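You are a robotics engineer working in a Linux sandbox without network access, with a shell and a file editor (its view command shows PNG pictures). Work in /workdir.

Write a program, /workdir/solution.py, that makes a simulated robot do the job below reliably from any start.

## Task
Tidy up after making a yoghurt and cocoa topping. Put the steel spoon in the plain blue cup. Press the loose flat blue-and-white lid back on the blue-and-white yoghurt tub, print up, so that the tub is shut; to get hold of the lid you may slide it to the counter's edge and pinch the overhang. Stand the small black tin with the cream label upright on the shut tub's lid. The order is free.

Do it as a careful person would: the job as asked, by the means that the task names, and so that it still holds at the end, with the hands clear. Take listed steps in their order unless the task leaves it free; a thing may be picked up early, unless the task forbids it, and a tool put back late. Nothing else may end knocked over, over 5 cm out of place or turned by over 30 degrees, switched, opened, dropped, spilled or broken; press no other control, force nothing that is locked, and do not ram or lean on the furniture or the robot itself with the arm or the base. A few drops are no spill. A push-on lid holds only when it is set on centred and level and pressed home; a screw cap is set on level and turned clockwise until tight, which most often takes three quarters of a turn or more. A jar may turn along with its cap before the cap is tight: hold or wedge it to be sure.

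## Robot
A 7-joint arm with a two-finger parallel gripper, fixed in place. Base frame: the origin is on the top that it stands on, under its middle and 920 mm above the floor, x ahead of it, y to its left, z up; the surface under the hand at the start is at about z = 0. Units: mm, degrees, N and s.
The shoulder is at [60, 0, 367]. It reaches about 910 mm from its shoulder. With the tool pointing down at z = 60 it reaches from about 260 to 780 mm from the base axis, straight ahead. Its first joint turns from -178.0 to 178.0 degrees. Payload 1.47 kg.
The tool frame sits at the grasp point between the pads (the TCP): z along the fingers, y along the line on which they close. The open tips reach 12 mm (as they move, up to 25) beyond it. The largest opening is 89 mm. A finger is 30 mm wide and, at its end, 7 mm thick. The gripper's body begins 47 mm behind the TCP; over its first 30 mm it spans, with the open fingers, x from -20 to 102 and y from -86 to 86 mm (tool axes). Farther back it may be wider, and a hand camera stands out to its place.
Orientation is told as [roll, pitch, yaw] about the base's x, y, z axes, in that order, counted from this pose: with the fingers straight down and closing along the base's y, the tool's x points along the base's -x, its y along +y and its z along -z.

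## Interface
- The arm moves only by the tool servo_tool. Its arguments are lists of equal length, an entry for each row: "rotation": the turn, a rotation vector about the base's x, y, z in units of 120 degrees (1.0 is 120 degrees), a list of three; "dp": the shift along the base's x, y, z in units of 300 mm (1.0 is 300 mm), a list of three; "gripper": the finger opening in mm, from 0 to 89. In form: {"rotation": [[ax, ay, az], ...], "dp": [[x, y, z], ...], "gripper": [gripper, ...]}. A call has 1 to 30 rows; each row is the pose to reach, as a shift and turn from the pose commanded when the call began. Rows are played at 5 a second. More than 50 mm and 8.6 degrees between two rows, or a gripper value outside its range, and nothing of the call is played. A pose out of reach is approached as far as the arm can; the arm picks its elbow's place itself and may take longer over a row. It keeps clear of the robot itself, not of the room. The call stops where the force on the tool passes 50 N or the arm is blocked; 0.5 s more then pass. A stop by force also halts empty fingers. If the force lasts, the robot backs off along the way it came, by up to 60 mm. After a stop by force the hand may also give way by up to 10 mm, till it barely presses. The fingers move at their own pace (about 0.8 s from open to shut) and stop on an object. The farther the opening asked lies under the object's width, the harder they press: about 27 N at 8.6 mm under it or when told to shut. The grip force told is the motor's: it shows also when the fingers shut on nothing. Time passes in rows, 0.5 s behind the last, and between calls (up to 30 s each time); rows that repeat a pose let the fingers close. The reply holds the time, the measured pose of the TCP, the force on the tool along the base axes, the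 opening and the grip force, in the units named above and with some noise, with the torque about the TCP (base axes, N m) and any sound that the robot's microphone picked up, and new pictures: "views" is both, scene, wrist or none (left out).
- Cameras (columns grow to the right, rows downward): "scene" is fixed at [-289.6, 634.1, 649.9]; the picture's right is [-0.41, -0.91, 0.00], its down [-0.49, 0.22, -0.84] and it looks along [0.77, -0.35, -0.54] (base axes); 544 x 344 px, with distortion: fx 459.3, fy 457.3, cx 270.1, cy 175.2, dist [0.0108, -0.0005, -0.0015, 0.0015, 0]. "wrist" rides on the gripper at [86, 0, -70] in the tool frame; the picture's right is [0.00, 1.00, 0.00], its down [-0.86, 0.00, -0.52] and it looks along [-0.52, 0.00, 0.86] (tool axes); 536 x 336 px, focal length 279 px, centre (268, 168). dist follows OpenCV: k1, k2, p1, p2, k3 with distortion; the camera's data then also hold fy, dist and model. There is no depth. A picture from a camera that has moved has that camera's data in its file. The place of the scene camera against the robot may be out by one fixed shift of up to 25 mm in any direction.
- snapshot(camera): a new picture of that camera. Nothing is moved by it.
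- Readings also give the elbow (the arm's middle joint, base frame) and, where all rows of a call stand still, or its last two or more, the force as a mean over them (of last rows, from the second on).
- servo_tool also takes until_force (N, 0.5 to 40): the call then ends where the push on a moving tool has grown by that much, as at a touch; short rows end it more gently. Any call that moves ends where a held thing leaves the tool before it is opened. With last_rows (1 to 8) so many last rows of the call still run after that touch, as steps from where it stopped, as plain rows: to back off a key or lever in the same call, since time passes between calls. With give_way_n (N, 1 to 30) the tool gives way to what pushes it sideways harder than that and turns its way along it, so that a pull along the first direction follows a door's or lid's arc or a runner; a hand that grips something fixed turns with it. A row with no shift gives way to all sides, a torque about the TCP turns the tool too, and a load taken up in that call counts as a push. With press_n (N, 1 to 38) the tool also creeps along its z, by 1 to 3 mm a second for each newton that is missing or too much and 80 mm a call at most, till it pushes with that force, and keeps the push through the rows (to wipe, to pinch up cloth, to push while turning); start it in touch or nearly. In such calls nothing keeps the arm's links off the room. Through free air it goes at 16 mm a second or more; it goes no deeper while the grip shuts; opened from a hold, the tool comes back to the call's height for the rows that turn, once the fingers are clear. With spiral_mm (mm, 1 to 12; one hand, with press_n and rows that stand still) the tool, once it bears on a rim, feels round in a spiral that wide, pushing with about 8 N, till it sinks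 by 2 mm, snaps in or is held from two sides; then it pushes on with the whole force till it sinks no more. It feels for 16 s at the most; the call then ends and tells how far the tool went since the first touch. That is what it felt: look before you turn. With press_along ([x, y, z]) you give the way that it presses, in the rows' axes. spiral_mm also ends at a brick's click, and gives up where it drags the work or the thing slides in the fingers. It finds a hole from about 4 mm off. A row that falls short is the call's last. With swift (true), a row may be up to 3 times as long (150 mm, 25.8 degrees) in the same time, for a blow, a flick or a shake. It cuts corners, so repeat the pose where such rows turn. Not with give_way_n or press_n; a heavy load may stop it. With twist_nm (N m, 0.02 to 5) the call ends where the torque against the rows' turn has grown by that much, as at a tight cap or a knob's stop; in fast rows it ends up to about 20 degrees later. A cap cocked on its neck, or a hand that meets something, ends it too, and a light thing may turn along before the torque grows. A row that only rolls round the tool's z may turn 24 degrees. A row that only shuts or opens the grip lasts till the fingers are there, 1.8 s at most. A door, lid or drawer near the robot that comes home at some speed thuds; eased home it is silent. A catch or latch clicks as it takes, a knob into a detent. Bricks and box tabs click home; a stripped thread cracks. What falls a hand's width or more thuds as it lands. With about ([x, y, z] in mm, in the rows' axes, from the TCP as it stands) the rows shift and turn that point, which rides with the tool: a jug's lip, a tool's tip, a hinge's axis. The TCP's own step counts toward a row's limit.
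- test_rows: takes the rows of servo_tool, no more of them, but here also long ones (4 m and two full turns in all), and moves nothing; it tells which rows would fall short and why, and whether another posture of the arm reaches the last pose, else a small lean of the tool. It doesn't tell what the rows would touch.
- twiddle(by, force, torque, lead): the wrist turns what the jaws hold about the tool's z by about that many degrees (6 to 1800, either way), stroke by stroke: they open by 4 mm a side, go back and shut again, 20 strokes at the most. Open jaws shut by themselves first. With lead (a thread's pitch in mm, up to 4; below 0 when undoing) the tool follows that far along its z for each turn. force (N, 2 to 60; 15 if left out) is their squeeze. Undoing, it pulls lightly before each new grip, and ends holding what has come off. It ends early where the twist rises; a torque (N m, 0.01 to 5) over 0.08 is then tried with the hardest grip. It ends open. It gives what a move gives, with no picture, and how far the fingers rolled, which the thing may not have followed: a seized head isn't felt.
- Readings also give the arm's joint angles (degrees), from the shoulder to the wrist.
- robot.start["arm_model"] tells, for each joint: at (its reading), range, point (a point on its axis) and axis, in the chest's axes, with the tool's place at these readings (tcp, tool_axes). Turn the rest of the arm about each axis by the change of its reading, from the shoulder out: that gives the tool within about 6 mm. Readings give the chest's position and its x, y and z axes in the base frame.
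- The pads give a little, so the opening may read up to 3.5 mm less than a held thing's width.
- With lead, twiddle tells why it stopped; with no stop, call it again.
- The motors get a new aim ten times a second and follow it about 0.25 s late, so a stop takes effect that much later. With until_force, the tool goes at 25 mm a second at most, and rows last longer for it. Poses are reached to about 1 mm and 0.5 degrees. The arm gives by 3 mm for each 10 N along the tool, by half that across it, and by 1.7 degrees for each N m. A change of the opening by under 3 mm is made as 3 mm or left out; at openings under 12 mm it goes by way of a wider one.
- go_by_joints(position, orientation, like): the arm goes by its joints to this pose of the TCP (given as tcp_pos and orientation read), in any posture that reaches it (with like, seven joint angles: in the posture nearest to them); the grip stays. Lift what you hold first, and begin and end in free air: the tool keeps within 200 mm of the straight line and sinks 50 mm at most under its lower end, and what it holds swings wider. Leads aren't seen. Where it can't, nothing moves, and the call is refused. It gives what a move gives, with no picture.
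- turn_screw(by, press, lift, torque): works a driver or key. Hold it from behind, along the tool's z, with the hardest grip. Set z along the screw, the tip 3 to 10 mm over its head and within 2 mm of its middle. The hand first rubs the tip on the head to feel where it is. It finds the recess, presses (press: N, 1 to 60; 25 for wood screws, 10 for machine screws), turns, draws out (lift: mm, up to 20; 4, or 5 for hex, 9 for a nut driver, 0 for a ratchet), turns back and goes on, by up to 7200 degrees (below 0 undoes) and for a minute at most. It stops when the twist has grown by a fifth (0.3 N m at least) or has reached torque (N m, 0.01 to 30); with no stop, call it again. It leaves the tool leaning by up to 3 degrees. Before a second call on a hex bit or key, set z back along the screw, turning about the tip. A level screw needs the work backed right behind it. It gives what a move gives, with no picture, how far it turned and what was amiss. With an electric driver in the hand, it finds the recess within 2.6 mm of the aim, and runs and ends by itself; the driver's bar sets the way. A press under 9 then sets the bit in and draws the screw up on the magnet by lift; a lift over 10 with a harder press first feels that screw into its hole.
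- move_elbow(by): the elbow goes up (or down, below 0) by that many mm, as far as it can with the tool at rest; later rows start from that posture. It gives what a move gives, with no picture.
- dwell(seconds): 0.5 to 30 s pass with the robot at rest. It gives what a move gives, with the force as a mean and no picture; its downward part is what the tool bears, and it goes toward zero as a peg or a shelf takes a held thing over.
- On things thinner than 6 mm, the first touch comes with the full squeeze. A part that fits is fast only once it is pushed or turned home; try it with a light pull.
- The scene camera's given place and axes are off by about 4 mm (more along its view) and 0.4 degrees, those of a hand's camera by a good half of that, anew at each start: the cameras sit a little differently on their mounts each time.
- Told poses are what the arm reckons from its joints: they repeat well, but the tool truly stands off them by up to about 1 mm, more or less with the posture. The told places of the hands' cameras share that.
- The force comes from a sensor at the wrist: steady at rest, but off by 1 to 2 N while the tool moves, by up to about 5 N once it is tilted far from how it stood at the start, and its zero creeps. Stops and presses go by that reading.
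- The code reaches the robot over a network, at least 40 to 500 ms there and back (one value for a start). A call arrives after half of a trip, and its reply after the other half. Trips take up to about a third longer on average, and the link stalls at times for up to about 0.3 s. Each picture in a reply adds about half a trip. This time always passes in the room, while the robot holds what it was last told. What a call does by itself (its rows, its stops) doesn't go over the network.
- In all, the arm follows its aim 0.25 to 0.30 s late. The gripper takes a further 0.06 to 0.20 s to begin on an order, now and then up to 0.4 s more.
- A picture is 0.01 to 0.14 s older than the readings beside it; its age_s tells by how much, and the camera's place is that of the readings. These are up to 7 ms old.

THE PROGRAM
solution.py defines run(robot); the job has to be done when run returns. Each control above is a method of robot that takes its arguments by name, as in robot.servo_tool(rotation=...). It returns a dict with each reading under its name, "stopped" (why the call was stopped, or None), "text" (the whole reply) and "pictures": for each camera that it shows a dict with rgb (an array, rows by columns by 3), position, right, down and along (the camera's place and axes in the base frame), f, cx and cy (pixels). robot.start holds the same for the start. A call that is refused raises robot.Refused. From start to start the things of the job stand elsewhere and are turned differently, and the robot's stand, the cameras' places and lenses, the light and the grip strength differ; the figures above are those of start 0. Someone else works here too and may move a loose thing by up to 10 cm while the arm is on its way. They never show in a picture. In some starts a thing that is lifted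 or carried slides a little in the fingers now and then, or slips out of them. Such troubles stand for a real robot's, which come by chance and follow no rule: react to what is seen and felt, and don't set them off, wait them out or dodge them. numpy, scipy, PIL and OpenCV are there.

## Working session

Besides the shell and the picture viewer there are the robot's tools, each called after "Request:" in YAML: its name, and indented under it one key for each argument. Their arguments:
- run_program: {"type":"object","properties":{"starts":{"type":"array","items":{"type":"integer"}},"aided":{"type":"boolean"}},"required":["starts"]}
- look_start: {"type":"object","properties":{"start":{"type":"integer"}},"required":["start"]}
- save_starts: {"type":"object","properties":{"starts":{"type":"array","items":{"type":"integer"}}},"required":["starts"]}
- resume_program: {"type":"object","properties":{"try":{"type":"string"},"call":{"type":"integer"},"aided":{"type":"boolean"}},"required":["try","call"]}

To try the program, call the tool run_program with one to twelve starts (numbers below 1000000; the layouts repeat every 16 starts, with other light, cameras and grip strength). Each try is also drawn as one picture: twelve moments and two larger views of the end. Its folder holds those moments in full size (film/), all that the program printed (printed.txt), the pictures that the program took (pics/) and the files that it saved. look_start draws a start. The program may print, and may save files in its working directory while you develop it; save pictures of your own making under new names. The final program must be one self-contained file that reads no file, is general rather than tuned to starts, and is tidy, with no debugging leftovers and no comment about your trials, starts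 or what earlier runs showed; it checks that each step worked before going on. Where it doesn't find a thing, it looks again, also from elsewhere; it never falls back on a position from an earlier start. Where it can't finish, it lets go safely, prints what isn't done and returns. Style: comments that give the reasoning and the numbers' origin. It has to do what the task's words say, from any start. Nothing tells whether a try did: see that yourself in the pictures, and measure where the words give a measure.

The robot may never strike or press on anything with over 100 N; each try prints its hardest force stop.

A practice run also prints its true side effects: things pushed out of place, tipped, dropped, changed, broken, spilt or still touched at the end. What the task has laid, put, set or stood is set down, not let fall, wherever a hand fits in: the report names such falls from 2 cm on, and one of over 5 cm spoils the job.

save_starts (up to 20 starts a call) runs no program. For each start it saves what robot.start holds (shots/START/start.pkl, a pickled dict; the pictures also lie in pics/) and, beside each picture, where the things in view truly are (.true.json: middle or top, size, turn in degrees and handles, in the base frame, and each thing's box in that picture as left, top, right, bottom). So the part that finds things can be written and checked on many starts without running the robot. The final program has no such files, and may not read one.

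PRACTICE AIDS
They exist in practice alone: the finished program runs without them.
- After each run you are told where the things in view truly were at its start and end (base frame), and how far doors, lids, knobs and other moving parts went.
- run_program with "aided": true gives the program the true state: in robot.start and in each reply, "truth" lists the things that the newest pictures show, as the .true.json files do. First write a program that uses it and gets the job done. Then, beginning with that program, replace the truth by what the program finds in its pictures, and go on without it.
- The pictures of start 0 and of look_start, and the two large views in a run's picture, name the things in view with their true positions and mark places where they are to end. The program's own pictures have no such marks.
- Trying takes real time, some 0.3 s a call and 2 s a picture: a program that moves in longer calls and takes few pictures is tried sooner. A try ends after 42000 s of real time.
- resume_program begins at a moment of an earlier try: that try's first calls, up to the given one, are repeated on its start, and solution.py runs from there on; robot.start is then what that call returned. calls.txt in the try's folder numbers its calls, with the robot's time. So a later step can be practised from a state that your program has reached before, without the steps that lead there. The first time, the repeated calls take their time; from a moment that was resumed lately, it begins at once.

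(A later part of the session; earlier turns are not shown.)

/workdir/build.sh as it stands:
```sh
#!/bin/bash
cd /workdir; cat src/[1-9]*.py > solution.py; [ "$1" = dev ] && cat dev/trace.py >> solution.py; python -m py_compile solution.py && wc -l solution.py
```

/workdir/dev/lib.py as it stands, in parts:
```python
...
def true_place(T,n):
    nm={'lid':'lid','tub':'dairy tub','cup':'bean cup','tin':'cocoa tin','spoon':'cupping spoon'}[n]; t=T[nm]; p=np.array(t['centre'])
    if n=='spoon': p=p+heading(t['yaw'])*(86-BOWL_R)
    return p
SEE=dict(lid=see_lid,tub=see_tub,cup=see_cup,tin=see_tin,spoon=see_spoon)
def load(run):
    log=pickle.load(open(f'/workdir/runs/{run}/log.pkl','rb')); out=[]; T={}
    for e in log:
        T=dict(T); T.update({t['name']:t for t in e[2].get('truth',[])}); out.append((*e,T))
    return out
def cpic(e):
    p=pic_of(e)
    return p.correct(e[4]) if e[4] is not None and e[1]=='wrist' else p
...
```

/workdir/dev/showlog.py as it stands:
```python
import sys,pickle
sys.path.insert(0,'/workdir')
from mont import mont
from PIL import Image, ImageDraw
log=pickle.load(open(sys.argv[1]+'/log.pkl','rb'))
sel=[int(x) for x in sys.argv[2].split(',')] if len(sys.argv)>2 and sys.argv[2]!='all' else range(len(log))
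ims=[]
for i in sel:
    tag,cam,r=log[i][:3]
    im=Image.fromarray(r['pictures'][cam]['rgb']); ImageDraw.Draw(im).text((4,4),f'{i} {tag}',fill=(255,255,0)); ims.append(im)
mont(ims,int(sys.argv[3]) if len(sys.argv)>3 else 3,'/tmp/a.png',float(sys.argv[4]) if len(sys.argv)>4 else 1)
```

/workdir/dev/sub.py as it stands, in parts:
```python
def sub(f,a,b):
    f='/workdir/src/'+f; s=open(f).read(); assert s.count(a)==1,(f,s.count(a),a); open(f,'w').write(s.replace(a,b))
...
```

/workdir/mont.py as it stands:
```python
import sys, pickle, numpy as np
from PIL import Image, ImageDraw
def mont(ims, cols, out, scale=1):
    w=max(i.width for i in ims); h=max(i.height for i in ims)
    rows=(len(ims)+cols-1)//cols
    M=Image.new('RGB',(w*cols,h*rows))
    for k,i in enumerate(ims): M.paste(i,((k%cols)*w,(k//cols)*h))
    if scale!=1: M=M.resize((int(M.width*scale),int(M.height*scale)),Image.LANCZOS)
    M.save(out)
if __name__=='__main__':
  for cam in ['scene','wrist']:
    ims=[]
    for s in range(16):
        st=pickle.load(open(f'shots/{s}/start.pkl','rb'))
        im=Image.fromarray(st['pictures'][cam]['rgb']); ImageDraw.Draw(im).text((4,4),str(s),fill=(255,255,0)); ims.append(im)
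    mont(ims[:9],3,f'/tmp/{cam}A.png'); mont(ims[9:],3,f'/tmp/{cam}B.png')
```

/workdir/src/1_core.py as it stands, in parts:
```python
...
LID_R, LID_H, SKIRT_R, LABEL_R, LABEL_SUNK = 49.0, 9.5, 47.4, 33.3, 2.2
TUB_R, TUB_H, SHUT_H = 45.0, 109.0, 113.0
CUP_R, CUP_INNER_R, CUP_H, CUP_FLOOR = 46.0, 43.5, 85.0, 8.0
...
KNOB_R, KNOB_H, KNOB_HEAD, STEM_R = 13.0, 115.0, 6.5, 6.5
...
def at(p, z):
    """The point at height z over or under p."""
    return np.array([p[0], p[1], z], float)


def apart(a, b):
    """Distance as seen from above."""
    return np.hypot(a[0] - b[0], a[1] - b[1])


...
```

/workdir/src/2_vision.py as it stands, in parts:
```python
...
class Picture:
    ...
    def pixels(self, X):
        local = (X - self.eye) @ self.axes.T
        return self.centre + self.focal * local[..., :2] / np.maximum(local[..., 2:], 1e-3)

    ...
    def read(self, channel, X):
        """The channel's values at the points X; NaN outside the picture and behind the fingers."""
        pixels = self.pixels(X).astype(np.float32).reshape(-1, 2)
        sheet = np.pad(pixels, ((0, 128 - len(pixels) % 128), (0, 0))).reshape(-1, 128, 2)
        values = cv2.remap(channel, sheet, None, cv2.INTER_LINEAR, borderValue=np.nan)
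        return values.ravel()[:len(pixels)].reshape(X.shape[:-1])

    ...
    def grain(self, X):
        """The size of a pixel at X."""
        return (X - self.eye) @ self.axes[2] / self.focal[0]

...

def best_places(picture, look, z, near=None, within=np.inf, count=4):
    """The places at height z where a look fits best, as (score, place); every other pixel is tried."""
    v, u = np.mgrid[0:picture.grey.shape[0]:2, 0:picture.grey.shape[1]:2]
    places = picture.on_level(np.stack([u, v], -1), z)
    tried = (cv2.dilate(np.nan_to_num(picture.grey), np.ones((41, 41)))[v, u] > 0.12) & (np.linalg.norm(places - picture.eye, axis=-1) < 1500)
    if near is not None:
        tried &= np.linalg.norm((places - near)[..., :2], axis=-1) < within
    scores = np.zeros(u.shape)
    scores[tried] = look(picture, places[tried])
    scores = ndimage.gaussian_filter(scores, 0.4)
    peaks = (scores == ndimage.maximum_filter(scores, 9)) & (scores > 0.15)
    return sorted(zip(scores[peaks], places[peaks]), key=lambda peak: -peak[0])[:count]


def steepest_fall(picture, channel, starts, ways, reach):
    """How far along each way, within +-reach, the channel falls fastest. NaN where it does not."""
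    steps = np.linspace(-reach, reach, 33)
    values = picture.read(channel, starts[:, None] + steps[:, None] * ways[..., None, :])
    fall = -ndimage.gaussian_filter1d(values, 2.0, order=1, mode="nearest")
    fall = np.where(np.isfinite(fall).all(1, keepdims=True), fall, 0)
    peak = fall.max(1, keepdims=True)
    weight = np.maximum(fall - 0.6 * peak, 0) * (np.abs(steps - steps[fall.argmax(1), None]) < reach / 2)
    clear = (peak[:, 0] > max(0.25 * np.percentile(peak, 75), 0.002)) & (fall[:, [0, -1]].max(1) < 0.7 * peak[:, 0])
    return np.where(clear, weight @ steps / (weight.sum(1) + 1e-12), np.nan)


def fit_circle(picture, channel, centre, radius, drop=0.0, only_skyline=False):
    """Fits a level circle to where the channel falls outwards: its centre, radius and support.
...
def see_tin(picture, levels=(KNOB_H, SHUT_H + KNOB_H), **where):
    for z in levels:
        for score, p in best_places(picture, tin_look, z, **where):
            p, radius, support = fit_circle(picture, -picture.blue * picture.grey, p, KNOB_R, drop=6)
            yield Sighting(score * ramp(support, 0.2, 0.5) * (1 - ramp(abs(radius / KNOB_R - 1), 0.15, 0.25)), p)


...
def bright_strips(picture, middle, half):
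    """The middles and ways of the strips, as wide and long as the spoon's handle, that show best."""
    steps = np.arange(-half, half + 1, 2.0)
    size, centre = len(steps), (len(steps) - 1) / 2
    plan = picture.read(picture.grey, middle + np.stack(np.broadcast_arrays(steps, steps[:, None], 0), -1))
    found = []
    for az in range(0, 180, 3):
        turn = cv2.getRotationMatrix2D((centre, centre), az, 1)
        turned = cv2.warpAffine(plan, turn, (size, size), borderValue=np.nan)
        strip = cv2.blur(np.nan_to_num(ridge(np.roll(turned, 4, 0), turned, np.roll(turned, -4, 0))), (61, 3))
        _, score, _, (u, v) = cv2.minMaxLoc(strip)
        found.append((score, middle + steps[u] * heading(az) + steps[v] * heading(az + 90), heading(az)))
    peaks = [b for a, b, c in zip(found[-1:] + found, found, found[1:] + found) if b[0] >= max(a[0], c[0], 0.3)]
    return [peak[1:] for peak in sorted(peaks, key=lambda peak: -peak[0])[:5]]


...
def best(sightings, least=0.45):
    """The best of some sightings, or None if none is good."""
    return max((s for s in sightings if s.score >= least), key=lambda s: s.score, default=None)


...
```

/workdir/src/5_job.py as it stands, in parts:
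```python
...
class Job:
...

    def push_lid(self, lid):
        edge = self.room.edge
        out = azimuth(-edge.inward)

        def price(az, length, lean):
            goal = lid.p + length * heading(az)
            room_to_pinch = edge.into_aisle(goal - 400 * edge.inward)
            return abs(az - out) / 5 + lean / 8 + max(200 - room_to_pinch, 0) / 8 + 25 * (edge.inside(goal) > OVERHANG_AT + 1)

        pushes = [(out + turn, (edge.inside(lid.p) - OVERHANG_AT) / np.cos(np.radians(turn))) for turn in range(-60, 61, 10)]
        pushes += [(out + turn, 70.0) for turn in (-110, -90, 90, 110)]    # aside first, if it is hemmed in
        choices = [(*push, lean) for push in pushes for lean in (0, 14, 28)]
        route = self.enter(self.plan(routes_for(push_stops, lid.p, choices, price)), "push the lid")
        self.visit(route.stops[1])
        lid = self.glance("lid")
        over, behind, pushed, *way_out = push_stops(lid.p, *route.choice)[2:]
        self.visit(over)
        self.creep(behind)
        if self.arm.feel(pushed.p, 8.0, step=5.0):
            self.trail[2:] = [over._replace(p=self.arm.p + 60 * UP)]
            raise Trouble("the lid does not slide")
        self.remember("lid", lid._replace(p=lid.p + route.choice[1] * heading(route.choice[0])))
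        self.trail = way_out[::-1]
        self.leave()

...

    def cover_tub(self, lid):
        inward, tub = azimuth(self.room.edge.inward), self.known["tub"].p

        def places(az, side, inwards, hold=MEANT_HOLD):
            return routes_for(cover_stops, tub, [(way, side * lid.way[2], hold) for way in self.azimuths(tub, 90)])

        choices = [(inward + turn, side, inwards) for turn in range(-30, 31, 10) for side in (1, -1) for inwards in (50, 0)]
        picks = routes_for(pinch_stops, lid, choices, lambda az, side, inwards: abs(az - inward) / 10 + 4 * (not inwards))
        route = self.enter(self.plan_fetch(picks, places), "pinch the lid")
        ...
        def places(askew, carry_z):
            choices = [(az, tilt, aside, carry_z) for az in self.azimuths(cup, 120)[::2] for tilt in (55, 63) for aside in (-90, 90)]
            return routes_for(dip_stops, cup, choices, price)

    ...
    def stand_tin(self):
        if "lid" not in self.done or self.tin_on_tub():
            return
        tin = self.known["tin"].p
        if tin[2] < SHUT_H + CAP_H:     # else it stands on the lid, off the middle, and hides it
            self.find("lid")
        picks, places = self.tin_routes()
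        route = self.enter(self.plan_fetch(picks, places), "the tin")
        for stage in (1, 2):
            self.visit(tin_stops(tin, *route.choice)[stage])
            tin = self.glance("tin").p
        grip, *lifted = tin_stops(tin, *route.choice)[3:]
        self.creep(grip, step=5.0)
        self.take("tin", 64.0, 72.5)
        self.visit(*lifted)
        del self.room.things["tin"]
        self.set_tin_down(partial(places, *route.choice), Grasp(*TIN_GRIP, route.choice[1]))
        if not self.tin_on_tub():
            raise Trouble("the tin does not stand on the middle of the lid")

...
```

```bash
cd /workdir && python dev/sum.py 067; grep -n "RECOVER" -B14 -A6 runs/067_start70/trace.txt | cut -c1-260; python dev/showlog.py runs/067_start70 33,34,37,38 2 1.3
```

```text
067_start64 t 307.5 lid:22.6 lid:22.7 lid:5.1 lid:15.3  hold [-0. -0.4 65.7] 0.5 /[ 0.4, 0.4, 65.7] lid:4.4 1N@142.5 10N@142.1 18N@142.0 25N@140.8* 19N@140.9 12N@141.0 7N@141.2 3N@141.3 f39.7 f35.7 f33.2 f39.7 spoon:38.3 tin:33.2
067_start65 t 524.8 lid:24.1 lid:22.6 lid:14.5 lid:15.1  hold [ 0. -8.9 64.9] 10.5 /[ 0.9, -11.4, 67.1] lid:3.1 1N@143.4 4N@143.5 3N@142.8 11N@142.3 20N@141.9 26N@141.5 37N@140.5 29N@140.2 21N@139.8 13N@139.8 5N@140.0 2N@140.2 lid:3.0 1N@142.5 3N@142.3 3N@142.0 11N@141.6 18N@141.5 26N@140.9 35N@140.3 29N@139.9 19N@139.6 11N@139.6 6N@139.6 1N@140.1 lid:3.0 1N@142.2 3N@142.1 4N@139.9 11N@139.4 18N@138.9 26N@138.0 36N@137.1* 28N@136.5 20N@136.2 13N@136.3 6N@136.4 1N@136.5 f53.9 f66.3 f66.6 f55.1 spoon:55.1 tin:59.9
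067_start66 t 335.2 lid:24.0 lid:24.0 lid:7.8 lid:15.9  hold [ 0. -0.4 65.7] 0.5 /[-1. , 0.5, 67.1] lid:5.4 2N@145.6 1N@144.1 3N@142.6 12N@142.2 19N@142.0 26N@141.0* 20N@141.1 12N@141.3 6N@141.5 1N@141.6 f110.5 f47.0 f51.9 f110.4 spoon:98.5 tin:47.0
067_start67 t 342.5 lid:21.9 lid:22.1 lid:8.4 lid:17.2  hold [ 0. 0.9 65.7] -1.0 /[ 1. , 1.3, 64.4] lid:4.2 0N@142.5 11N@142.0 18N@140.8* 13N@140.9 6N@141.2 3N@141.2 f38.6 f35.9 f35.9 f38.6 spoon:38.9 
    ! the spoon is not where it was @115
    tin:34.9 spoon:58.6
067_start68 t 365.9 lid:22.8 lid:23.1 lid:5.9 lid:16.0  hold [ 0. -1.3 65.7] 1.5 /[-0.9, -0.1, 65.3] lid:3.8 0N@142.2 10N@141.7 18N@140.5* 11N@140.5 5N@140.7 2N@140.8 f38.3 f34.7 f33.2 f37.3 spoon:38.8 tin:33.2
067_start69 t 319.2 lid:22.8 lid:23.1 lid:5.4 lid:16.5  hold [ 0. -1.3 65.7] 1.5 /[-0.5, -1.3, 65.8] lid:4.2 1N@145.7 3N@142.8 11N@142.4 18N@142.3 25N@141.2* 20N@141.2 13N@141.4 6N@141.7 3N@141.7 f68.2 f36.6 f33.6 f44.4 tin:37.1 spoon:45.1
067_start70 t 426.3 lid:22.9 lid:22.8 lid:13.6 lid:17.1  hold [-0. -0.4 65.7] 0.5 /[-0.6, -1. , 65.6] lid:5.5 0N@145.6 1N@142.9 11N@142.1 18N@141.8 25N@141.8 3N@141.3*B 1N@141.4 f53.9 f51.7 f52.8 f53.7 spoon:53.7 
    ! the spoon is not where it was @116
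    tin:48.8 
    ! the tin is not where it was @131
    f54.0 f47.7 f48.7 f53.9 spoon:54.1 tin:45.6
067_start71 t 343.7 lid:20.6 lid:20.8 lid:20.0 lid:16.0  hold [ 0. -0.9 65.7] 1.0 /[ 0.6, 0.2, 66.5] lid:3.5 0N@142.1 10N@141.7 18N@141.4 26N@140.3* 21N@140.3 12N@140.5 5N@140.7 2N@140.7 f39.0 f70.0 f70.2 f39.0 spoon:38.8 tin:55.4
150-    seen cup [457.  466.4  85. ] 0.70 err [2.  0.4]
151-108 jump<view<find<stow_spoon t 227.7 [338.1, 388.2, 316.1] F [0.5, -0.8, -0.4] w 89.0 q [ 45  -3  -2 127  38  54 -98]   
152-109 view<find<stow_spoon PIC 28 
153-    seen tin [581.7 424.7 115. ] 0.61 err [1.7 0.7]
154-    seen spoon [324.2 423.2   6. ] 1.00 err [1.5 0.4]
155-    plans the spoon [(53.7, [0, 260]), (55.5, [0, 330]), (59.2, [6, 260]), (60.9, [6, 330])] [ 52.  -6.  -0. 136.  -0.  51. 146.] cam [-0.4  -0.66 -0.66  0.09 -0.13  0.08]
156-110 jump<stow_spoon t 236.9 [316.8, 330.6, 310.1] F [0.1, -1.0, -0.4] w 89.0 q [ 48  -8   4 129   1  60 146]   
157-111 grip<stow_spoon t 238.6 [316.8, 330.7, 310.0] F [0.1, -1.0, -0.3] w 30.4 q [ 48  -8   4 129   1  60 146]   
158-112 can_follow<stow_spoon every row is in reach
159-113 move<visit<stow_spoon t 241.2 [317.2, 330.6, 170.1] F [0.2, -1.1, -0.2] w 30.4 q [ 47   6   6 139  -1  35 147]   
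160-114 glance<stow_spoon PIC 29 
161-    seen spoon [323.9 422.6   6. ] 1.00 err [ 1.2 -0.2]
162-115 move<visit<stow_spoon t 243.6 [315.6, 319.4, 68.6] F [0.0, -1.2, -0.2] w 30.4 q [ 51  22   0 141  -1  18 147]    [cupping spoon [358 298   7] tilt 1 yaw 75.0]
163-116 glance<stow_spoon PIC 30  [cupping spoon [358 298   7] tilt 0 yaw 75.0]
164:    RECOVER <run_path>.Trouble: the spoon is not where it was
165-117 move<leave<recover t 245.0 [315.7, 319.5, 68.5] F [0.1, -1.1, -0.3] w 30.4 q [ 51  22   0 141  -1  17 147]   
166-118 move<leave<recover t 247.0 [317.1, 331.5, 170.4] F [0.0, -1.3, -0.3] w 30.4 q [ 51   6   1 139   0  35 147]   
167-119 move<leave<recover t 249.3 [316.6, 330.1, 310.0] F [0.1, -1.3, -0.4] w 30.4 q [ 50  -9   2 129   0  59 146]   
168-120 jump<view<find<tin_on_tub<stand_tin t 252.1 [544.4, 418.8, 316.0] F [-0.1, -1.4, 0.1] w 30.4 q [ 44  18   1 105 -32  35  58]   
169-121 grip<view<find<tin_on_tub<stand_tin t 253.9 [544.5, 418.7, 315.8] F [-0.1, -1.3, 0.3] w 88.3 q [ 44  18   1 105 -32  35  58]   
170-122 view<find<tin_on_tub<stand_tin PIC 31 
171-    seen cup [456.3 466.5  85. ] 0.63 err [1.3 0.5]
172-    seen tin [581.2 424.6 115. ] 1.00 err [1.2 0.6]
173-123 jump<view<find<stand_tin t 258.9 [416.1, 709.5, 315.3] F [0.2, -1.5, -0.3] w 88.3 q [63 48  0 61 -1 40  0]   
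174-124 view<find<stand_tin PIC 32 
175-    seen lid [431.6 742.2 113. ] 1.00 err [1.6 1.2]
176-    plans the tin [(48.8, [90.0, 36.0, 245.0]), (49.1, [80.0, 36.0, 245.0]), (49.1, [80.0, 36.0, 245.0]), (50.3, [90.0, 36.0, 290.0])] [ 29.  30.   1.  97.  47.  43. -92.] cam [-0.4  -0.66 -0.66  0.09 -0.13  0.08]
177-125 jump<stand_tin t 266.2 [580.6, 329.7, 310.1] F [0.3, -1.0, -0.2] w 88.3 q [ 21  20   3 102  43  51 -92]   
178-126 grip<stand_tin t 267.5 [580.2, 329.4, 310.3] F [0.1, -1.2, -0.3] w 83.5 q [ 21  20   2 102  43  51 -92]   
179-127 can_follow<stand_tin every row is in reach
180-128 move<visit<stand_tin t 270.5 [580.9, 370.0, 140.7] F [-0.3, -0.8, -0.1] w 83.5 q [  22   39    7  100   53   34 -105]   
181-129 glance<stand_tin PIC 33 
182-    seen tin [581.2 425.  115. ] 0.95 err [1.2 1. ]
183-130 move<visit<stand_tin t 273.4 [581.2, 388.1, 98.5] F [0.0, -1.2, -0.2] w 83.5 q [  23   46    9   96   54   31 -107]   
184-131 glance<stand_tin PIC 34 
185:    RECOVER <run_path>.Trouble: the tin is not where it was
186-132 move<leave<recover t 275.6 [581.4, 386.8, 97.4] F [0.1, -1.2, -0.1] w 83.5 q [  23   46    9   96   54   31 -107]   
187-133 move<leave<recover t 276.9 [580.2, 369.3, 141.7] F [0.1, -1.0, -0.4] w 83.5 q [  22   39    8  101   52   34 -106]   
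188-134 move<leave<recover t 279.8 [580.8, 329.7, 309.6] F [0.1, -1.2, -0.2] w 83.5 q [ 21  20   2 102  43  51 -92]   
189-    foresee [] 54.0 [  0 260] [ 25.  55. -90. 260.]
190-    foresee [] 47.7 [ 90.  36. 245.] [ 52.  36.  -1. 245.]
191-    foresee ['cup', 'spoon'] 48.7 [ 90.  36. 245.] [ 52.  36.  -1. 245.]
```

View /tmp/a.png

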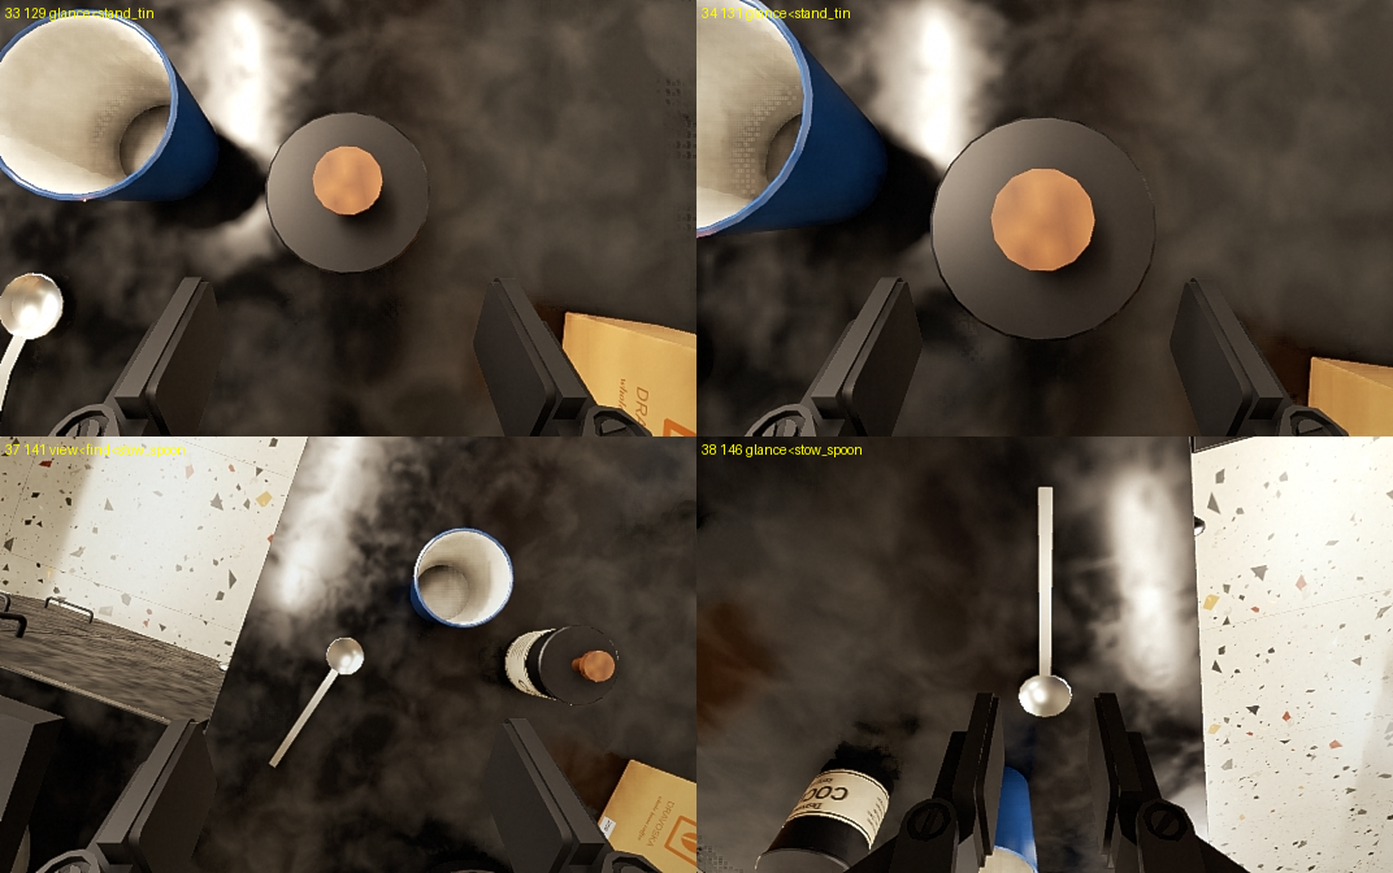

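```bash
cd /workdir && cat dev/lib.py; cat > /tmp/t.py <<'E'
exec(open('/workdir/dev/lib.py').read())
import pickle
log=pickle.load(open('/workdir/runs/067_start70/log.pkl','rb'))
for i in (33,34):
    pic=cpic(log[i])
    near=np.array([581.2,425,115])
    print(i,[(round(float(s),2),p.round(1)) for s,p in best_places(pic,tin_look,KNOB_H,near=near,within=130)])
    for s,p in best_places(pic,tin_look,KNOB_H,near=near,within=130):
        print(fit_circle(pic,-pic.blue*pic.grey,p,KNOB_R,drop=6), pic.grain(p))
    print(list(see_tin(pic,near=near,within=130)))
E
python /tmp/t.py
```

```text
import warnings,glob,types,sys,os
warnings.simplefilter('ignore')
for _f in sorted(glob.glob('/workdir/src/[1-9]*.py')): exec(compile(open(_f).read(),_f,'exec'))
sys.path.insert(0,'/workdir')
from dev.data import *
def pic_of(e,load=()):
    if e[1]!='wrist': return Picture(e[2]['pictures'][e[1]])
    a=Arm.__new__(Arm); a.note(e[3]); a.camera_error=np.zeros(6); a.robot=types.SimpleNamespace(snapshot=lambda camera:e[2]); return a.picture()
def true_place(T,n):
    nm={'lid':'lid','tub':'dairy tub','cup':'bean cup','tin':'cocoa tin','spoon':'cupping spoon'}[n]; t=T[nm]; p=np.array(t['centre'])
    if n=='spoon': p=p+heading(t['yaw'])*(86-BOWL_R)
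    return p
SEE=dict(lid=see_lid,tub=see_tub,cup=see_cup,tin=see_tin,spoon=see_spoon)
def load(run):
    log=pickle.load(open(f'/workdir/runs/{run}/log.pkl','rb')); out=[]; T={}
    for e in log:
        T=dict(T); T.update({t['name']:t for t in e[2].get('truth',[])}); out.append((*e,T))
    return out
def cpic(e):
    p=pic_of(e)
    return p.correct(e[4]) if e[4] is not None and e[1]=='wrist' else p
def overlay(e,pts,scale=3,crop=None):
    pic=cpic(e); im=cv2.resize(np.array(e[2]['pictures'][e[1]]['rgb']),None,fx=scale,fy=scale,interpolation=cv2.INTER_CUBIC); allp=[]
    for X,col in pts:
        for u,v in pic.pixels(np.reshape(X,(-1,3))):
            cv2.circle(im,(int((u+.5)*scale),int((v+.5)*scale)),1,col,-1); allp.append((u,v))
    if crop:
        c=(np.mean(allp,0)*scale).astype(int); im=np.pad(im,((crop,crop),(crop,crop),(0,0)))[c[1]:c[1]+2*crop,c[0]:c[0]+2*crop]
    return im
33 [(0.95, array([585.6, 423.9, 115. ])), (0.36, array([679. , 366.3, 115. ])), (0.34, array([689.2, 364.5, 115. ])), (0.21, array([489. , 437.5, 115. ]))]
(array([581.2346211 , 424.96623865, 115.        ]), np.float64(12.784745472191428), np.float64(1.0)) 0.4841592216764991
(array([679.04321672, 366.31434271, 115.        ]), 13.0, 0.0) 0.4675498384910828
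(array([689.22271096, 364.50000556, 115.        ]), 13.0, 0.0) 0.4670699995363654
(array([489.34254484, 437.63287649, 115.        ]), np.float64(13.01567331861336), np.float64(0.1111111111111111)) 0.48764887347579766
[Sighting(score=np.float64(0.9452839121319796), p=array([581.2346211 , 424.96623865, 115.        ]), way=None), Sighting(score=np.float64(0.0), p=array([679.04321672, 366.31434271, 115.        ]), way=None), Sighting(score=np.float64(0.0), p=array([689.22271096, 364.50000556, 115.        ]), way=None), Sighting(score=np.float64(0.0), p=array([489.34254484, 437.63287649, 115.        ]), way=None)]
34 [(0.93, array([585.9, 422.7, 115. ])), (0.27, array([648.4, 383.7, 115. ])), (0.27, array([501.1, 445.3, 115. ])), (0.21, array([657.6, 379.4, 115. ]))]
(array([585.91341007, 422.65454936, 115.        ]), 13.0, 0.0) 0.32608550530932673
(array([648.44342011, 383.71225399, 115.        ]), 13.0, 0.0) 0.3148170148691648
(array([500.61497869, 446.51741006, 115.        ]), np.float64(13.007056426781528), np.float64(0.07777777777777778)) 0.33242708300849255
(array([657.55478076, 379.39764771, 115.        ]), 13.0, 0.0) 0.3135776844232125
[Sighting(score=np.float64(0.0), p=array([585.91341007, 422.65454936, 115.        ]), way=None), Sighting(score=np.float64(0.0), p=array([648.44342011, 383.71225399, 115.        ]), way=None), Sighting(score=np.float64(0.0), p=array([500.61497869, 446.51741006, 115.        ]), way=None), Sighting(score=np.float64(0.0), p=array([657.55478076, 379.39764771, 115.        ]), way=None)]
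```

```bash
cd /workdir && cat dev/ev10.py; cat dev/sub.py; ls runs | wc -l; du -sh runs
```

```text
exec(open('/workdir/dev/lib.py').read())
import inspect
src=open('/workdir/src/2_vision.py').read(); old=src[src.index('def fit_circle'):src.index('def tangent_normals')]
V={'now':old}

F={}
for k,v in V.items(): exec(v); F[k]=fit_circle
rng=np.random.default_rng(0); out={(k,n):[] for k in F for n in ('lid','tub','cup','tin')}
for d in sorted(glob.glob('/workdir/runs/04[78]_*')+glob.glob('/workdir/runs/05[01]_*')):
    try: L=load(os.path.basename(d))
    except Exception as e: continue
    for i,e in enumerate(L):
        if e[1]!='wrist' or 'view<find' not in e[0] and 'glance' not in e[0]: continue
        pic=cpic(e); T={t['name']:t for t in e[2].get('truth',[])}
        for n,nm in (('lid','lid'),('tub','dairy tub'),('cup','bean cup'),('tin','cocoa tin')):
            if nm not in T or T[nm]['tilt']>1: continue
            c=np.array(T[nm]['centre']); T2=e[5]
            if n=='lid':
                if apart(c,T2['cocoa tin']['centre'])<60 or (c[2]>10 and abs(c[2]-110)>4): continue
                z=(LID_H if c[2]<10 else SHUT_H)-LABEL_SUNK; a=(pic.grey,LABEL_R); kw={}
            elif n=='tub':
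                if T2['lid']['centre'][2]>20: continue
                z=TUB_H; a=(pic.grey,TUB_R); kw=dict(only_skyline=True)
            elif n=='cup': z=CUP_H; a=(pic.grey,CUP_INNER_R); kw=dict(only_skyline=True)
            else: z=KNOB_H+SHUT_H*(c[2]>100); a=(-pic.blue*pic.grey,KNOB_R); kw=dict(drop=6)
            c=at(c,z); u=pic.pixels(c)
            if np.abs(u-pic.centre).max()>70: continue
            for _ in range(2):
                c0=c+at(rng.normal(0,1.0*pic.grain(c),2),0)
                for k in F:
                    q,r,s=F[k](pic,a[0],c0,a[1],**kw); out[k,n].append((apart(q,c),r/a[1]-1,s)); apart(q,c)>4.5 and _==0 and print(os.path.basename(d),i,e[0],n,(q-c).round(1),round(s,2))
for (k,n),v in sorted(out.items(),key=lambda x:x[0][::-1]):
    v=np.array(v); print(n,k,len(v),'err',np.percentile(v[:,0],[50,90,99,100]).round(1),'size',np.percentile(v[:,1],[0,1,50,99,100]).round(3),'support',np.percentile(v[:,2],[0,1,10,50]).round(2))
def sub(f,a,b):
    f='/workdir/src/'+f; s=open(f).read(); assert s.count(a)==1,(f,s.count(a),a); open(f,'w').write(s.replace(a,b))
def between(f,a,z,b):
    f='/workdir/src/'+f; s=open(f).read(); assert s.count(a)==1,(f,a); i=s.index(a); j=s.index(z,i); open(f,'w').write(s[:i]+b+s[j:])
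123
3.0G	runs
```

```bash
cd /workdir && cat > dev/ev12.py <<'E'
exec(open('/workdir/dev/lib.py').read())
src=open('/workdir/src/2_vision.py').read(); old=src[src.index('def best_places'):src.index('def steepest_fall')]
new=old.replace('''    return sorted(zip(scores[peaks], places[peaks]), key=lambda peak: -peak[0])[:count]
''','''    found = []
    for score, place in sorted(zip(scores[peaks], places[peaks]), key=lambda peak: -peak[0])[:count]:
        weights = np.maximum(scores - 0.7 * score, 0) * (np.linalg.norm(places - place, axis=-1) < 10)
        found.append((score, np.tensordot(weights, places, 2) / weights.sum()))
    return found
''')
F={}
for k,v in (('old',old),('new',new)): exec(v); F[k]=best_places
out={}
for d in sorted(sum([glob.glob(f'/workdir/runs/{p}_*') for p in sys.argv[1:]],[])):
    try: L=load(os.path.basename(d))
    except Exception as e: continue
    for i,e in enumerate(L):
        if e[1]!='wrist' or 'glance' not in e[0] and 'view<find' not in e[0]: continue
        if 'glance' in e[0]:
            n='lid' if any(w in e[0] for w in('push_lid','cover_tub','set_tin_down')) else 'tin' if 'stand_tin' in e[0] else 'cup'
            names=[n]
        else: names=['lid','tub','cup','tin']
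        pic=cpic(e); T=e[5]
        for n in names:
            c=true_place(T,n); c=at(c,{'lid':LID_H if c[2]<10 else SHUT_H,'tub':TUB_H,'cup':CUP_H,'tin':KNOB_H+SHUT_H*(c[2]>100)}[n])
            if n=='tub' and T['lid']['centre'][2]>20: continue
            if n=='lid' and apart(c,T['cocoa tin']['centre'])<60: continue
            u=np.abs(pic.pixels(c)-pic.centre)
            if 'glance' not in e[0] and u.max()>70 or u[0]>250 or u[1]>160 or pic.grain(c)<0: continue
            r={}
            for k in F:
                best_places=F[k]
                s=best(SEE[n](pic,near=c,within=130),0)
                r[k]=(s.score,apart(s.p,c)) if s else (0,99)
                out.setdefault((n,'glance' in e[0],k),[]).append(r[k])
            if abs(r['old'][0]-r['new'][0])>0.15: print(os.path.basename(d),i,e[0],n,np.round(r['old'],2),np.round(r['new'],2),flush=True)
for k,v in sorted(out.items()):
    v=np.array(v); print(k,len(v),'score',np.percentile(v[:,0],[0,2,10,50]).round(2),'err',np.percentile(v[:,1],[50,90,99,100]).round(1))
E
time python dev/ev12.py 067 055 051 050
```

```text
051_start56 47 152 glance<stand_tin tin [0.78 4.48] [0.95 1.74]
051_start56 48 154 glance<stand_tin tin [0.59 3.62] [1.   1.26]
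067_start70 34 131 glance<stand_tin tin [0.   6.06] [0.93 1.5 ]
('cup', False, 'new') 92 score [0.66 0.69 0.75 0.86] err [1.3 2.4 3.5 3.5]
('cup', False, 'old') 92 score [0.65 0.69 0.75 0.85] err [1.3 2.5 3.5 3.6]
('cup', True, 'new') 41 score [0.   0.   0.   0.89] err [ 1.5 99.  99.  99. ]
('cup', True, 'old') 41 score [0.   0.   0.   0.89] err [ 1.5 99.  99.  99. ]
('lid', False, 'new') 123 score [1. 1. 1. 1.] err [1.3 2.3 2.8 2.8]
('lid', False, 'old') 123 score [1. 1. 1. 1.] err [1.3 2.3 2.8 2.8]
('lid', True, 'new') 64 score [1. 1. 1. 1.] err [1.2 2.4 4.5 6. ]
('lid', True, 'old') 64 score [1. 1. 1. 1.] err [1.2 2.4 4.5 6. ]
('tin', False, 'new') 88 score [0.93 0.97 1.   1.  ] err [1.2 2.3 2.5 2.6]
('tin', False, 'old') 88 score [0.93 0.97 1.   1.  ] err [1.2 2.3 2.5 2.6]
('tin', True, 'new') 59 score [0.02 0.04 0.65 0.89] err [  1.3   2.6 101.8 113.8]
('tin', True, 'old') 59 score [0.   0.01 0.62 0.89] err [ 1.3  3.3 84.6 93.2]
('tub', False, 'new') 28 score [0.68 0.71 0.8  0.89] err [1.2 1.7 2.2 2.3]
('tub', False, 'old') 28 score [0.68 0.71 0.8  0.89] err [1.2 1.7 2.2 2.3]
real	5m48.596s
user	6m14.090s
sys	0m11.389s
```

```bash
cd /workdir && python - <<'E'
exec(open('dev/sub.py').read())
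sub('2_vision.py','''    return sorted(zip(scores[peaks], places[peaks]), key=lambda peak: -peak[0])[:count]
''','''    for score, place in sorted(zip(scores[peaks], places[peaks]), key=lambda peak: -peak[0])[:count]:
        # A look fits about equally well over a few millimetres: the middle of that patch counts.
        weights = np.maximum(scores - 0.7 * score, 0) * (np.linalg.norm(places - place, axis=-1) < 10)
        yield score, np.tensordot(weights, places, 2) / weights.sum()
''')
E
awk '/pinch the lid/{f=1} /foresee/{f=0} f' runs/067_start65/trace.txt | sed -e 's/ q \[[^]]*\]//' | cut -c1-250
```

```text
    plans pinch the lid [(15.1, [-0.0, 1.0, 50.0]), (15.1, [-0.0, -1.0, 50.0]), (15.6, [-0.0, 1.0, 0.0]), (15.6, [-0.0, -1.0, 0.0])] [101.  47.  -5. 102. -82.  90.  58.] cam [-0.72 -0.74  4.24  0.06  0.17  0.13]
56 jump<cover_tub<shut_tub t 144.1 [163.6, 530.4, 309.9] F [0.7, 0.1, 0.8] w 88.7   
57 grip<cover_tub<shut_tub t 146.0 [163.9, 530.4, 309.7] F [0.3, -0.2, 0.3] w 40.0   
58 can_follow<cover_tub<shut_tub every row is in reach
59 move<visit<cover_tub<shut_tub t 149.5 [163.8, 530.8, 125.3] F [0.5, -0.1, 0.6] w 40.0   
60 glance<cover_tub<shut_tub PIC 21 
    seen lid [269.1 530.8   9.5] 1.00 err [-1.9 -1.2]
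61 move<visit<cover_tub<shut_tub t 152.7 [164.6, 530.3, 5.1] F [0.5, 0.0, 0.7] w 40.0   
62 feel<creep<cover_tub<shut_tub t 156.4 [204.1, 531.0, 4.4] F [0.5, 0.1, 0.4] w 40.0   
63 grip<take<cover_tub<shut_tub t 158.3 [203.8, 531.0, 4.2] F [0.5, 0.0, 0.4] w 9.6    [lid [271 532   5] tilt 1 yaw -90.0]
64 move<visit<cover_tub<shut_tub t 159.6 [204.0, 530.1, 22.4] F [0.7, 0.2, 0.4] w 9.6    [lid [271 531  24] tilt 1 yaw -90.0]
65 move<visit<cover_tub<shut_tub t 161.2 [255.1, 529.4, 70.0] F [0.6, -0.1, 0.5] w 10.5    [lid [321 530  57] tilt 17 yaw -90.0]
66 move<visit<cover_tub<shut_tub t 164.0 [252.7, 531.1, 214.6] F [0.3, 0.2, 0.4] w 10.5    [lid [319 533 204] tilt 14 yaw -90.0]
67 cover_tub<shut_tub PIC 22  [lid [320 532 204] tilt 14 yaw -90.0]
    hold [-0.  -8.9 64.9] 10.5 ('true', array([  0.6, -11. ,  67.2]))
68 can_follow<carry<cover_tub<shut_tub every row is in reach
69 move<visit<carry<cover_tub<shut_tub t 166.7 [305.4, 516.5, 224.2] F [0.7, 0.0, 0.1] w 10.5    [lid [372 512 213] tilt 14 yaw -94.0]
70 move<visit<cover_tub<shut_tub t 168.8 [405.6, 508.5, 193.9] F [0.4, -0.2, 0.7] w 10.5    [lid [472 504 183] tilt 14 yaw -94.0]
71 cover_tub<shut_tub PIC 23  [lid [471 505 183] tilt 14 yaw -94.0]
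    hold [-0.  -8.5 65. ] 10.0 ('true', array([  1.6, -10.9,  65.5]))
    seen tub [469.2 503.4 109. ] 0.99 err [-0.8 -1.6]
72 move<visit<cover_tub<shut_tub t 170.9 [405.7, 508.6, 144.2] F [0.3, 0.2, 0.7] w 10.5    [lid [473 505 136] tilt 12 yaw -95.0]
73 cover_tub<shut_tub PIC 24  [lid [473 504 135] tilt 12 yaw -95.0]
    hold [ 0.  -8.9 64.9] 10.5 ('true', array([  0.9, -11.4,  67.1]))
    seen tub [469.2 503.4 109. ] 0.99 err [-0.8 -1.6]
74 move<visit<cover_tub<shut_tub t 172.6 [407.9, 508.4, 144.1] F [0.5, 0.2, 0.5] w 10.5    [lid [475 504 136] tilt 12 yaw -94.0]
75 weigh<cover_tub<shut_tub t 174.0 [407.9, 508.2, 144.1] F [0.7, 0.0, 0.4] w 10.5   
76 feel<cover_tub<shut_tub t 176.9 [406.9, 507.8, 124.1] F [0.7, 0.2, 0.5] w 10.5    [lid [474 504 116] tilt 12 yaw -95.0]
77 weigh<ease<cover_tub<shut_tub t 178.4 [407.5, 508.5, 124.6] F [0.6, -0.1, 0.5] w 10.5    [lid [474 505 117] tilt 12 yaw -95.0]
78 feel<cover_tub<shut_tub t 179.5 [404.8, 508.6, 124.4] F [0.7, 0.0, 0.5] w 10.5    [lid [472 504 117] tilt 11 yaw -95.0]
79 weigh<ease<cover_tub<shut_tub t 180.9 [404.9, 508.7, 124.4] F [0.7, 0.2, 0.6] w 10.5    [lid [472 505 117] tilt 11 yaw -95.0]
80 cover_tub<shut_tub PIC 25  [lid [472 504 117] tilt 11 yaw -95.0]
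    seen tub [469.2 503.4 109. ] 0.99 err [-0.8 -1.6]
    seen lid [469.2 503.4 113. ] 1.00 err [-2.8 -0.6]
81 move<cover_tub<shut_tub t 183.2 [405.2, 508.5, 126.3] F [0.8, 0.0, 0.5] w 13.9    [lid [473 504 116] tilt 12 yaw -95.0]
82 weigh<ease<cover_tub<shut_tub t 184.7 [405.2, 508.4, 126.2] F [0.5, 0.1, 0.5] w 13.9    [lid [473 504 116] tilt 11 yaw -95.0]
83 grip<let_go<cover_tub<shut_tub t 186.0 [405.2, 508.4, 126.2] F [0.9, -0.1, 0.7] w 13.9   
84 move<leave<let_go<cover_tub<shut_tub t 188.3 [379.6, 510.4, 128.5] F [0.3, 0.0, 0.7] w 13.9    [lid [471 500 113] tilt 7 yaw -98.0]
85 move<leave<let_go<cover_tub<shut_tub t 189.8 [361.7, 512.4, 169.7] F [0.4, 0.2, 0.1] w 13.9   
86 move<leave<let_go<cover_tub<shut_tub t 192.3 [347.4, 512.6, 310.2] F [0.4, -0.1, 0.3] w 13.9   
87 jump<view<find<shut_tub t 194.7 [434.5, 489.8, 316.2] F [0.6, 0.1, 0.2] w 13.9   
88 grip<view<find<shut_tub t 196.7 [433.7, 489.5, 315.8] F [0.4, 0.2, 0.2] w 88.7   
89 view<find<shut_tub PIC 26 
    seen cup [612.  499.8  85. ] 0.88 err [ 0.  -2.2]
    seen spoon [482.1 397.7   6. ] 0.87 err [ 0.4 -3.7]
    seen lid [470.7 498.7 113. ] 1.00 err [-0.3 -1.3]
    plans press the lid [(3.1, [15.0, 10.0]), (3.1, [35.0, 10.0]), (3.1, [-5.0, 10.0]), (3.2, [55.0, 10.0])] [52. 43. -1. 89. -8. 40. 42.] cam [-0.72 -0.74  4.24  0.06  0.17  0.13]
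90 jump<press_lid<shut_tub t 202.6 [461.0, 496.1, 310.4] F [0.4, 0.4, 0.2] w 88.7   
91 grip<press_lid<shut_tub t 204.7 [461.2, 495.8, 310.0] F [0.2, -0.1, 0.3] w 0.0   
92 can_follow<press_lid<shut_tub every row is in reach
93 move<visit<press_lid<shut_tub t 207.1 [470.8, 498.6, 209.7] F [0.1, 0.2, 0.3] w 0.0   
94 move<visit<press_lid<shut_tub t 208.8 [481.8, 502.3, 153.0] F [0.3, -0.2, 0.6] w 0.0   
95 feel<press_lid<shut_tub t 211.0 [480.7, 501.8, 143.4] F [0.5, 0.0, 1.0] w 0.0 stopped in row 7: the force on the tool changed by as much a  
96 bear_down<press_lid<shut_tub t 213.7 [480.7, 505.1, 143.5] F [0.3, -2.4, 4.1] w 0.0    [dairy tub [470 506  55] tilt 1 yaw 0.0] [lid [471 503 113] tilt 6 yaw -98.0]
97 bear_down<press_lid<shut_tub t 230.8 [482.4, 505.7, 142.8] F [0.0, 0.2, 3.3] w 0.0  {'the tool went since the first touch': '[1.9, 0.4, -0.6]'}  [dairy tub [470 505  55] tilt 0 yaw 0.0] [lid [472 502 112] tilt 5 yaw -97.0]
98 bear_down<press_lid<shut_tub t 232.9 [482.5, 505.8, 142.3] F [-0.7, -0.6, 11.0] w 0.0   
99 bear_down<press_lid<shut_tub t 235.0 [483.0, 506.1, 141.9] F [-0.6, -0.7, 19.5] w 0.0   
100 bear_down<press_lid<shut_tub t 237.1 [483.2, 506.3, 141.5] F [0.5, 0.1, 25.9] w 0.0    [lid [472 503 112] tilt 6 yaw -97.0]
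101 bear_down<press_lid<shut_tub t 239.3 [484.1, 507.0, 140.5] F [1.3, -0.9, 37.4] w 0.0    [lid [471 503 112] tilt 5 yaw -97.0]
102 bear_down<press_lid<shut_tub t 241.4 [484.7, 507.0, 140.2] F [0.5, -0.3, 28.8] w 0.0   
103 bear_down<press_lid<shut_tub t 243.5 [485.5, 507.3, 139.8] F [0.4, 0.2, 20.6] w 0.0    [lid [472 503 112] tilt 5 yaw -97.0]
104 bear_down<press_lid<shut_tub t 245.6 [485.9, 507.4, 139.8] F [-0.3, -0.3, 13.3] w 0.0   
105 bear_down<press_lid<shut_tub t 247.7 [485.7, 507.1, 140.0] F [1.9, 1.3, 5.0] w 0.0   
106 bear_down<press_lid<shut_tub t 249.8 [484.9, 507.3, 140.2] F [0.4, -0.5, 1.5] w 0.0    [lid [471 503 112] tilt 5 yaw -97.0]
107 move<press_lid<shut_tub t 251.2 [484.7, 507.7, 175.0] F [0.2, 0.2, 0.2] w 0.0   
108 move<leave<press_lid<shut_tub t 253.0 [471.6, 497.9, 210.9] F [0.5, -0.1, 0.0] w 0.0   
109 move<leave<press_lid<shut_tub t 255.1 [461.1, 496.9, 309.6] F [0.4, 0.1, 0.2] w 0.0   
110 jump<view<find<shut_tub t 256.9 [434.9, 484.7, 315.9] F [0.0, 0.1, 0.1] w 0.0   
111 grip<view<find<shut_tub t 259.1 [435.0, 485.6, 315.6] F [0.4, 0.1, 0.5] w 88.7   
112 view<find<shut_tub PIC 27 
    seen cup [611.8 499.9  85. ] 0.88 err [-0.2 -2.1]
    seen spoon [480.6 397.1   6. ] 0.88 err [-1.1 -4.3]
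    seen lid [470.5 502.  113. ] 1.00 err [-0.5 -1. ]
    plans press the lid [(3.0, [15.0, 10.0]), (3.1, [35.0, 10.0]), (3.1, [-5.0, 10.0]), (3.2, [55.0, 10.0])] [53. 44. -1. 88. -8. 41. 42.] cam [-0.72 -0.74  4.24  0.06  0.17  0.13]
113 jump<press_lid<shut_tub t 265.2 [461.0, 499.6, 309.5] F [0.8, 0.1, 0.8] w 88.7   
114 grip<press_lid<shut_tub t 267.3 [461.2, 499.4, 309.7] F [0.3, 0.2, 0.5] w 0.0   
115 can_follow<press_lid<shut_tub every row is in reach
116 move<visit<press_lid<shut_tub t 269.8 [470.9, 501.2, 210.2] F [0.3, 0.3, 0.2] w 0.0   
117 move<visit<press_lid<shut_tub t 271.5 [480.5, 505.8, 152.1] F [0.4, -0.1, 0.4] w 0.0   
118 feel<press_lid<shut_tub t 273.8 [480.8, 505.3, 142.5] F [0.4, -0.1, 0.9] w 0.0 stopped in row 7: the force on the tool changed by as much a  
119 bear_down<press_lid<shut_tub t 276.2 [480.8, 505.5, 142.3] F [1.3, -0.7, 3.1] w 0.0   
120 bear_down<press_lid<shut_tub t 293.3 [482.1, 503.1, 142.0] F [1.8, 1.2, 2.9] w 0.0  {'the tool went since the first touch': '[1.3, -2.4, -0.1]'}  [lid [472 503 112] tilt 5 yaw -97.0]
121 bear_down<press_lid<shut_tub t 295.4 [482.2, 503.3, 141.6] F [0.9, -0.3, 11.0] w 0.0   
122 bear_down<press_lid<shut_tub t 297.5 [482.2, 503.2, 141.5] F [1.5, 1.1, 17.9] w 0.0   
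123 bear_down<press_lid<shut_tub t 299.6 [483.1, 503.5, 140.9] F [1.1, 0.0, 25.8] w 0.0   
124 bear_down<press_lid<shut_tub t 301.8 [484.1, 503.7, 140.3] F [2.6, -0.3, 35.3] w 0.0   
125 bear_down<press_lid<shut_tub t 303.9 [484.8, 504.1, 139.9] F [1.1, 1.3, 29.2] w 0.0   
126 bear_down<press_lid<shut_tub t 305.9 [485.3, 503.9, 139.6] F [3.1, 1.8, 19.2] w 0.0   
127 bear_down<press_lid<shut_tub t 308.0 [485.7, 503.9, 139.6] F [2.7, 2.3, 10.9] w 0.0   
128 bear_down<press_lid<shut_tub t 310.2 [485.8, 504.1, 139.6] F [0.6, 0.1, 6.0] w 0.0   
129 bear_down<press_lid<shut_tub t 312.2 [485.3, 503.4, 140.1] F [-0.5, -0.3, 1.1] w 0.0   
130 move<press_lid<shut_tub t 313.5 [484.9, 503.7, 174.8] F [0.4, 0.1, 0.2] w 0.0   
131 move<leave<press_lid<shut_tub t 315.1 [471.7, 502.5, 210.0] F [0.2, 0.1, 0.0] w 0.0   
132 move<leave<press_lid<shut_tub t 317.2 [461.4, 499.0, 310.8] F [0.6, 0.2, 0.3] w 0.0   
133 jump<view<find<shut_tub t 319.0 [434.9, 488.9, 316.1] F [0.4, 0.5, 0.1] w 0.0   
134 grip<view<find<shut_tub t 321.1 [434.8, 488.8, 315.9] F [0.4, 0.3, 0.5] w 88.7   
135 view<find<shut_tub PIC 28 
    seen cup [612.2 499.5  85. ] 0.88 err [ 0.2 -2.5]
    seen spoon [481.4 397.3   6. ] 0.89 err [-0.3 -4.2]
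    seen lid [470.8 501.1 113. ] 1.00 err [-1.2 -1.9]
    plans press the lid [(3.0, [15.0, 10.0]), (3.1, [35.0, 10.0]), (3.1, [-5.0, 10.0]), (3.2, [55.0, 10.0])] [53. 43. -1. 88. -8. 40. 42.] cam [-0.72 -0.74  4.24  0.06  0.17  0.13]
136 jump<press_lid<shut_tub t 326.7 [461.4, 498.7, 310.1] F [0.5, 0.1, 0.1] w 88.7   
137 grip<press_lid<shut_tub t 328.9 [461.5, 498.5, 310.0] F [0.2, 0.3, 0.0] w 0.0   
138 can_follow<press_lid<shut_tub every row is in reach
139 move<visit<press_lid<shut_tub t 331.3 [471.4, 501.3, 210.1] F [0.5, 0.4, 0.2] w 0.0   
140 move<visit<press_lid<shut_tub t 332.9 [480.1, 503.1, 152.4] F [0.2, 0.3, -0.1] w 0.0   
141 feel<press_lid<shut_tub t 335.3 [480.5, 504.4, 142.2] F [0.3, 0.4, 1.2] w 0.0 stopped in row 8: the force on the tool changed by as much a  
142 bear_down<press_lid<shut_tub t 337.6 [480.3, 505.0, 142.1] F [0.3, -1.8, 3.1] w 0.0   
143 bear_down<press_lid<shut_tub t 354.7 [481.4, 502.1, 139.9] F [1.2, 2.3, 3.5] w 0.0  {'the tool went since the first touch': '[0.9, -3.0, -2.5]'}  [lid [470 504 109] tilt 0 yaw -97.0]
144 bear_down<press_lid<shut_tub t 356.8 [481.8, 502.3, 139.4] F [0.1, 1.2, 10.6] w 0.0    [lid [471 505 109] tilt 0 yaw -97.0]
145 bear_down<press_lid<shut_tub t 358.9 [482.0, 502.4, 138.9] F [1.1, 0.6, 18.1] w 0.0   
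146 bear_down<press_lid<shut_tub t 361.0 [482.5, 502.6, 138.0] F [0.4, -0.2, 26.3] w 0.0    [lid [471 505 109] tilt 1 yaw -97.0]
147 bear_down<press_lid<shut_tub t 363.1 [483.3, 502.7, 137.1] F [0.9, 0.6, 35.8] w 0.0  {'heard': 'snap'}  [lid [470 505 108] tilt 0 yaw -97.0]
148 bear_down<press_lid<shut_tub t 365.2 [484.2, 503.2, 136.5] F [2.6, 0.2, 28.2] w 0.0   
149 bear_down<press_lid<shut_tub t 367.3 [484.7, 503.5, 136.2] F [1.8, 2.3, 20.0] w 0.0   
150 bear_down<press_lid<shut_tub t 369.4 [485.2, 503.7, 136.3] F [1.0, 0.5, 12.6] w 0.0   
151 bear_down<press_lid<shut_tub t 371.5 [485.2, 503.7, 136.4] F [2.0, 1.9, 5.7] w 0.0   
152 bear_down<press_lid<shut_tub t 373.6 [483.9, 503.6, 136.5] F [0.6, -0.2, 1.4] w 0.0   
153 move<press_lid<shut_tub t 374.9 [484.0, 504.1, 171.4] F [0.0, 0.5, 0.2] w 0.0   
154 move<leave<press_lid<shut_tub t 376.5 [470.6, 500.6, 210.8] F [0.3, 0.3, 0.5] w 0.0   
155 move<leave<press_lid<shut_tub t 378.6 [461.7, 498.8, 310.0] F [0.3, 0.3, 0.2] w 0.0   
```

```bash
cd /workdir && ./build.sh dev && grep -n "best_places" src/*.py && df -h /workdir | tail -1
```

```text
1709 solution.py
src/2_vision.py:133:def best_places(picture, look, z, near=None, within=np.inf, count=4):
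src/2_vision.py:213:        for score, p in best_places(picture, lid_look, z - LABEL_SUNK, **where):
src/2_vision.py:216:    for score, p in best_places(picture, underside_look, LID_H, **where):
src/2_vision.py:223:    for _, p in best_places(picture, look, z, **where):
src/2_vision.py:238:        for score, p in best_places(picture, tin_look, z, **where):
src/5_job.py:166:        hints = sorted((peak for picture in pictures for peak in best_places(picture, lid_look, LID_H)), key=lambda peak: -peak[0])
/dev/vda        252G  4.4G   77G   6% /
```

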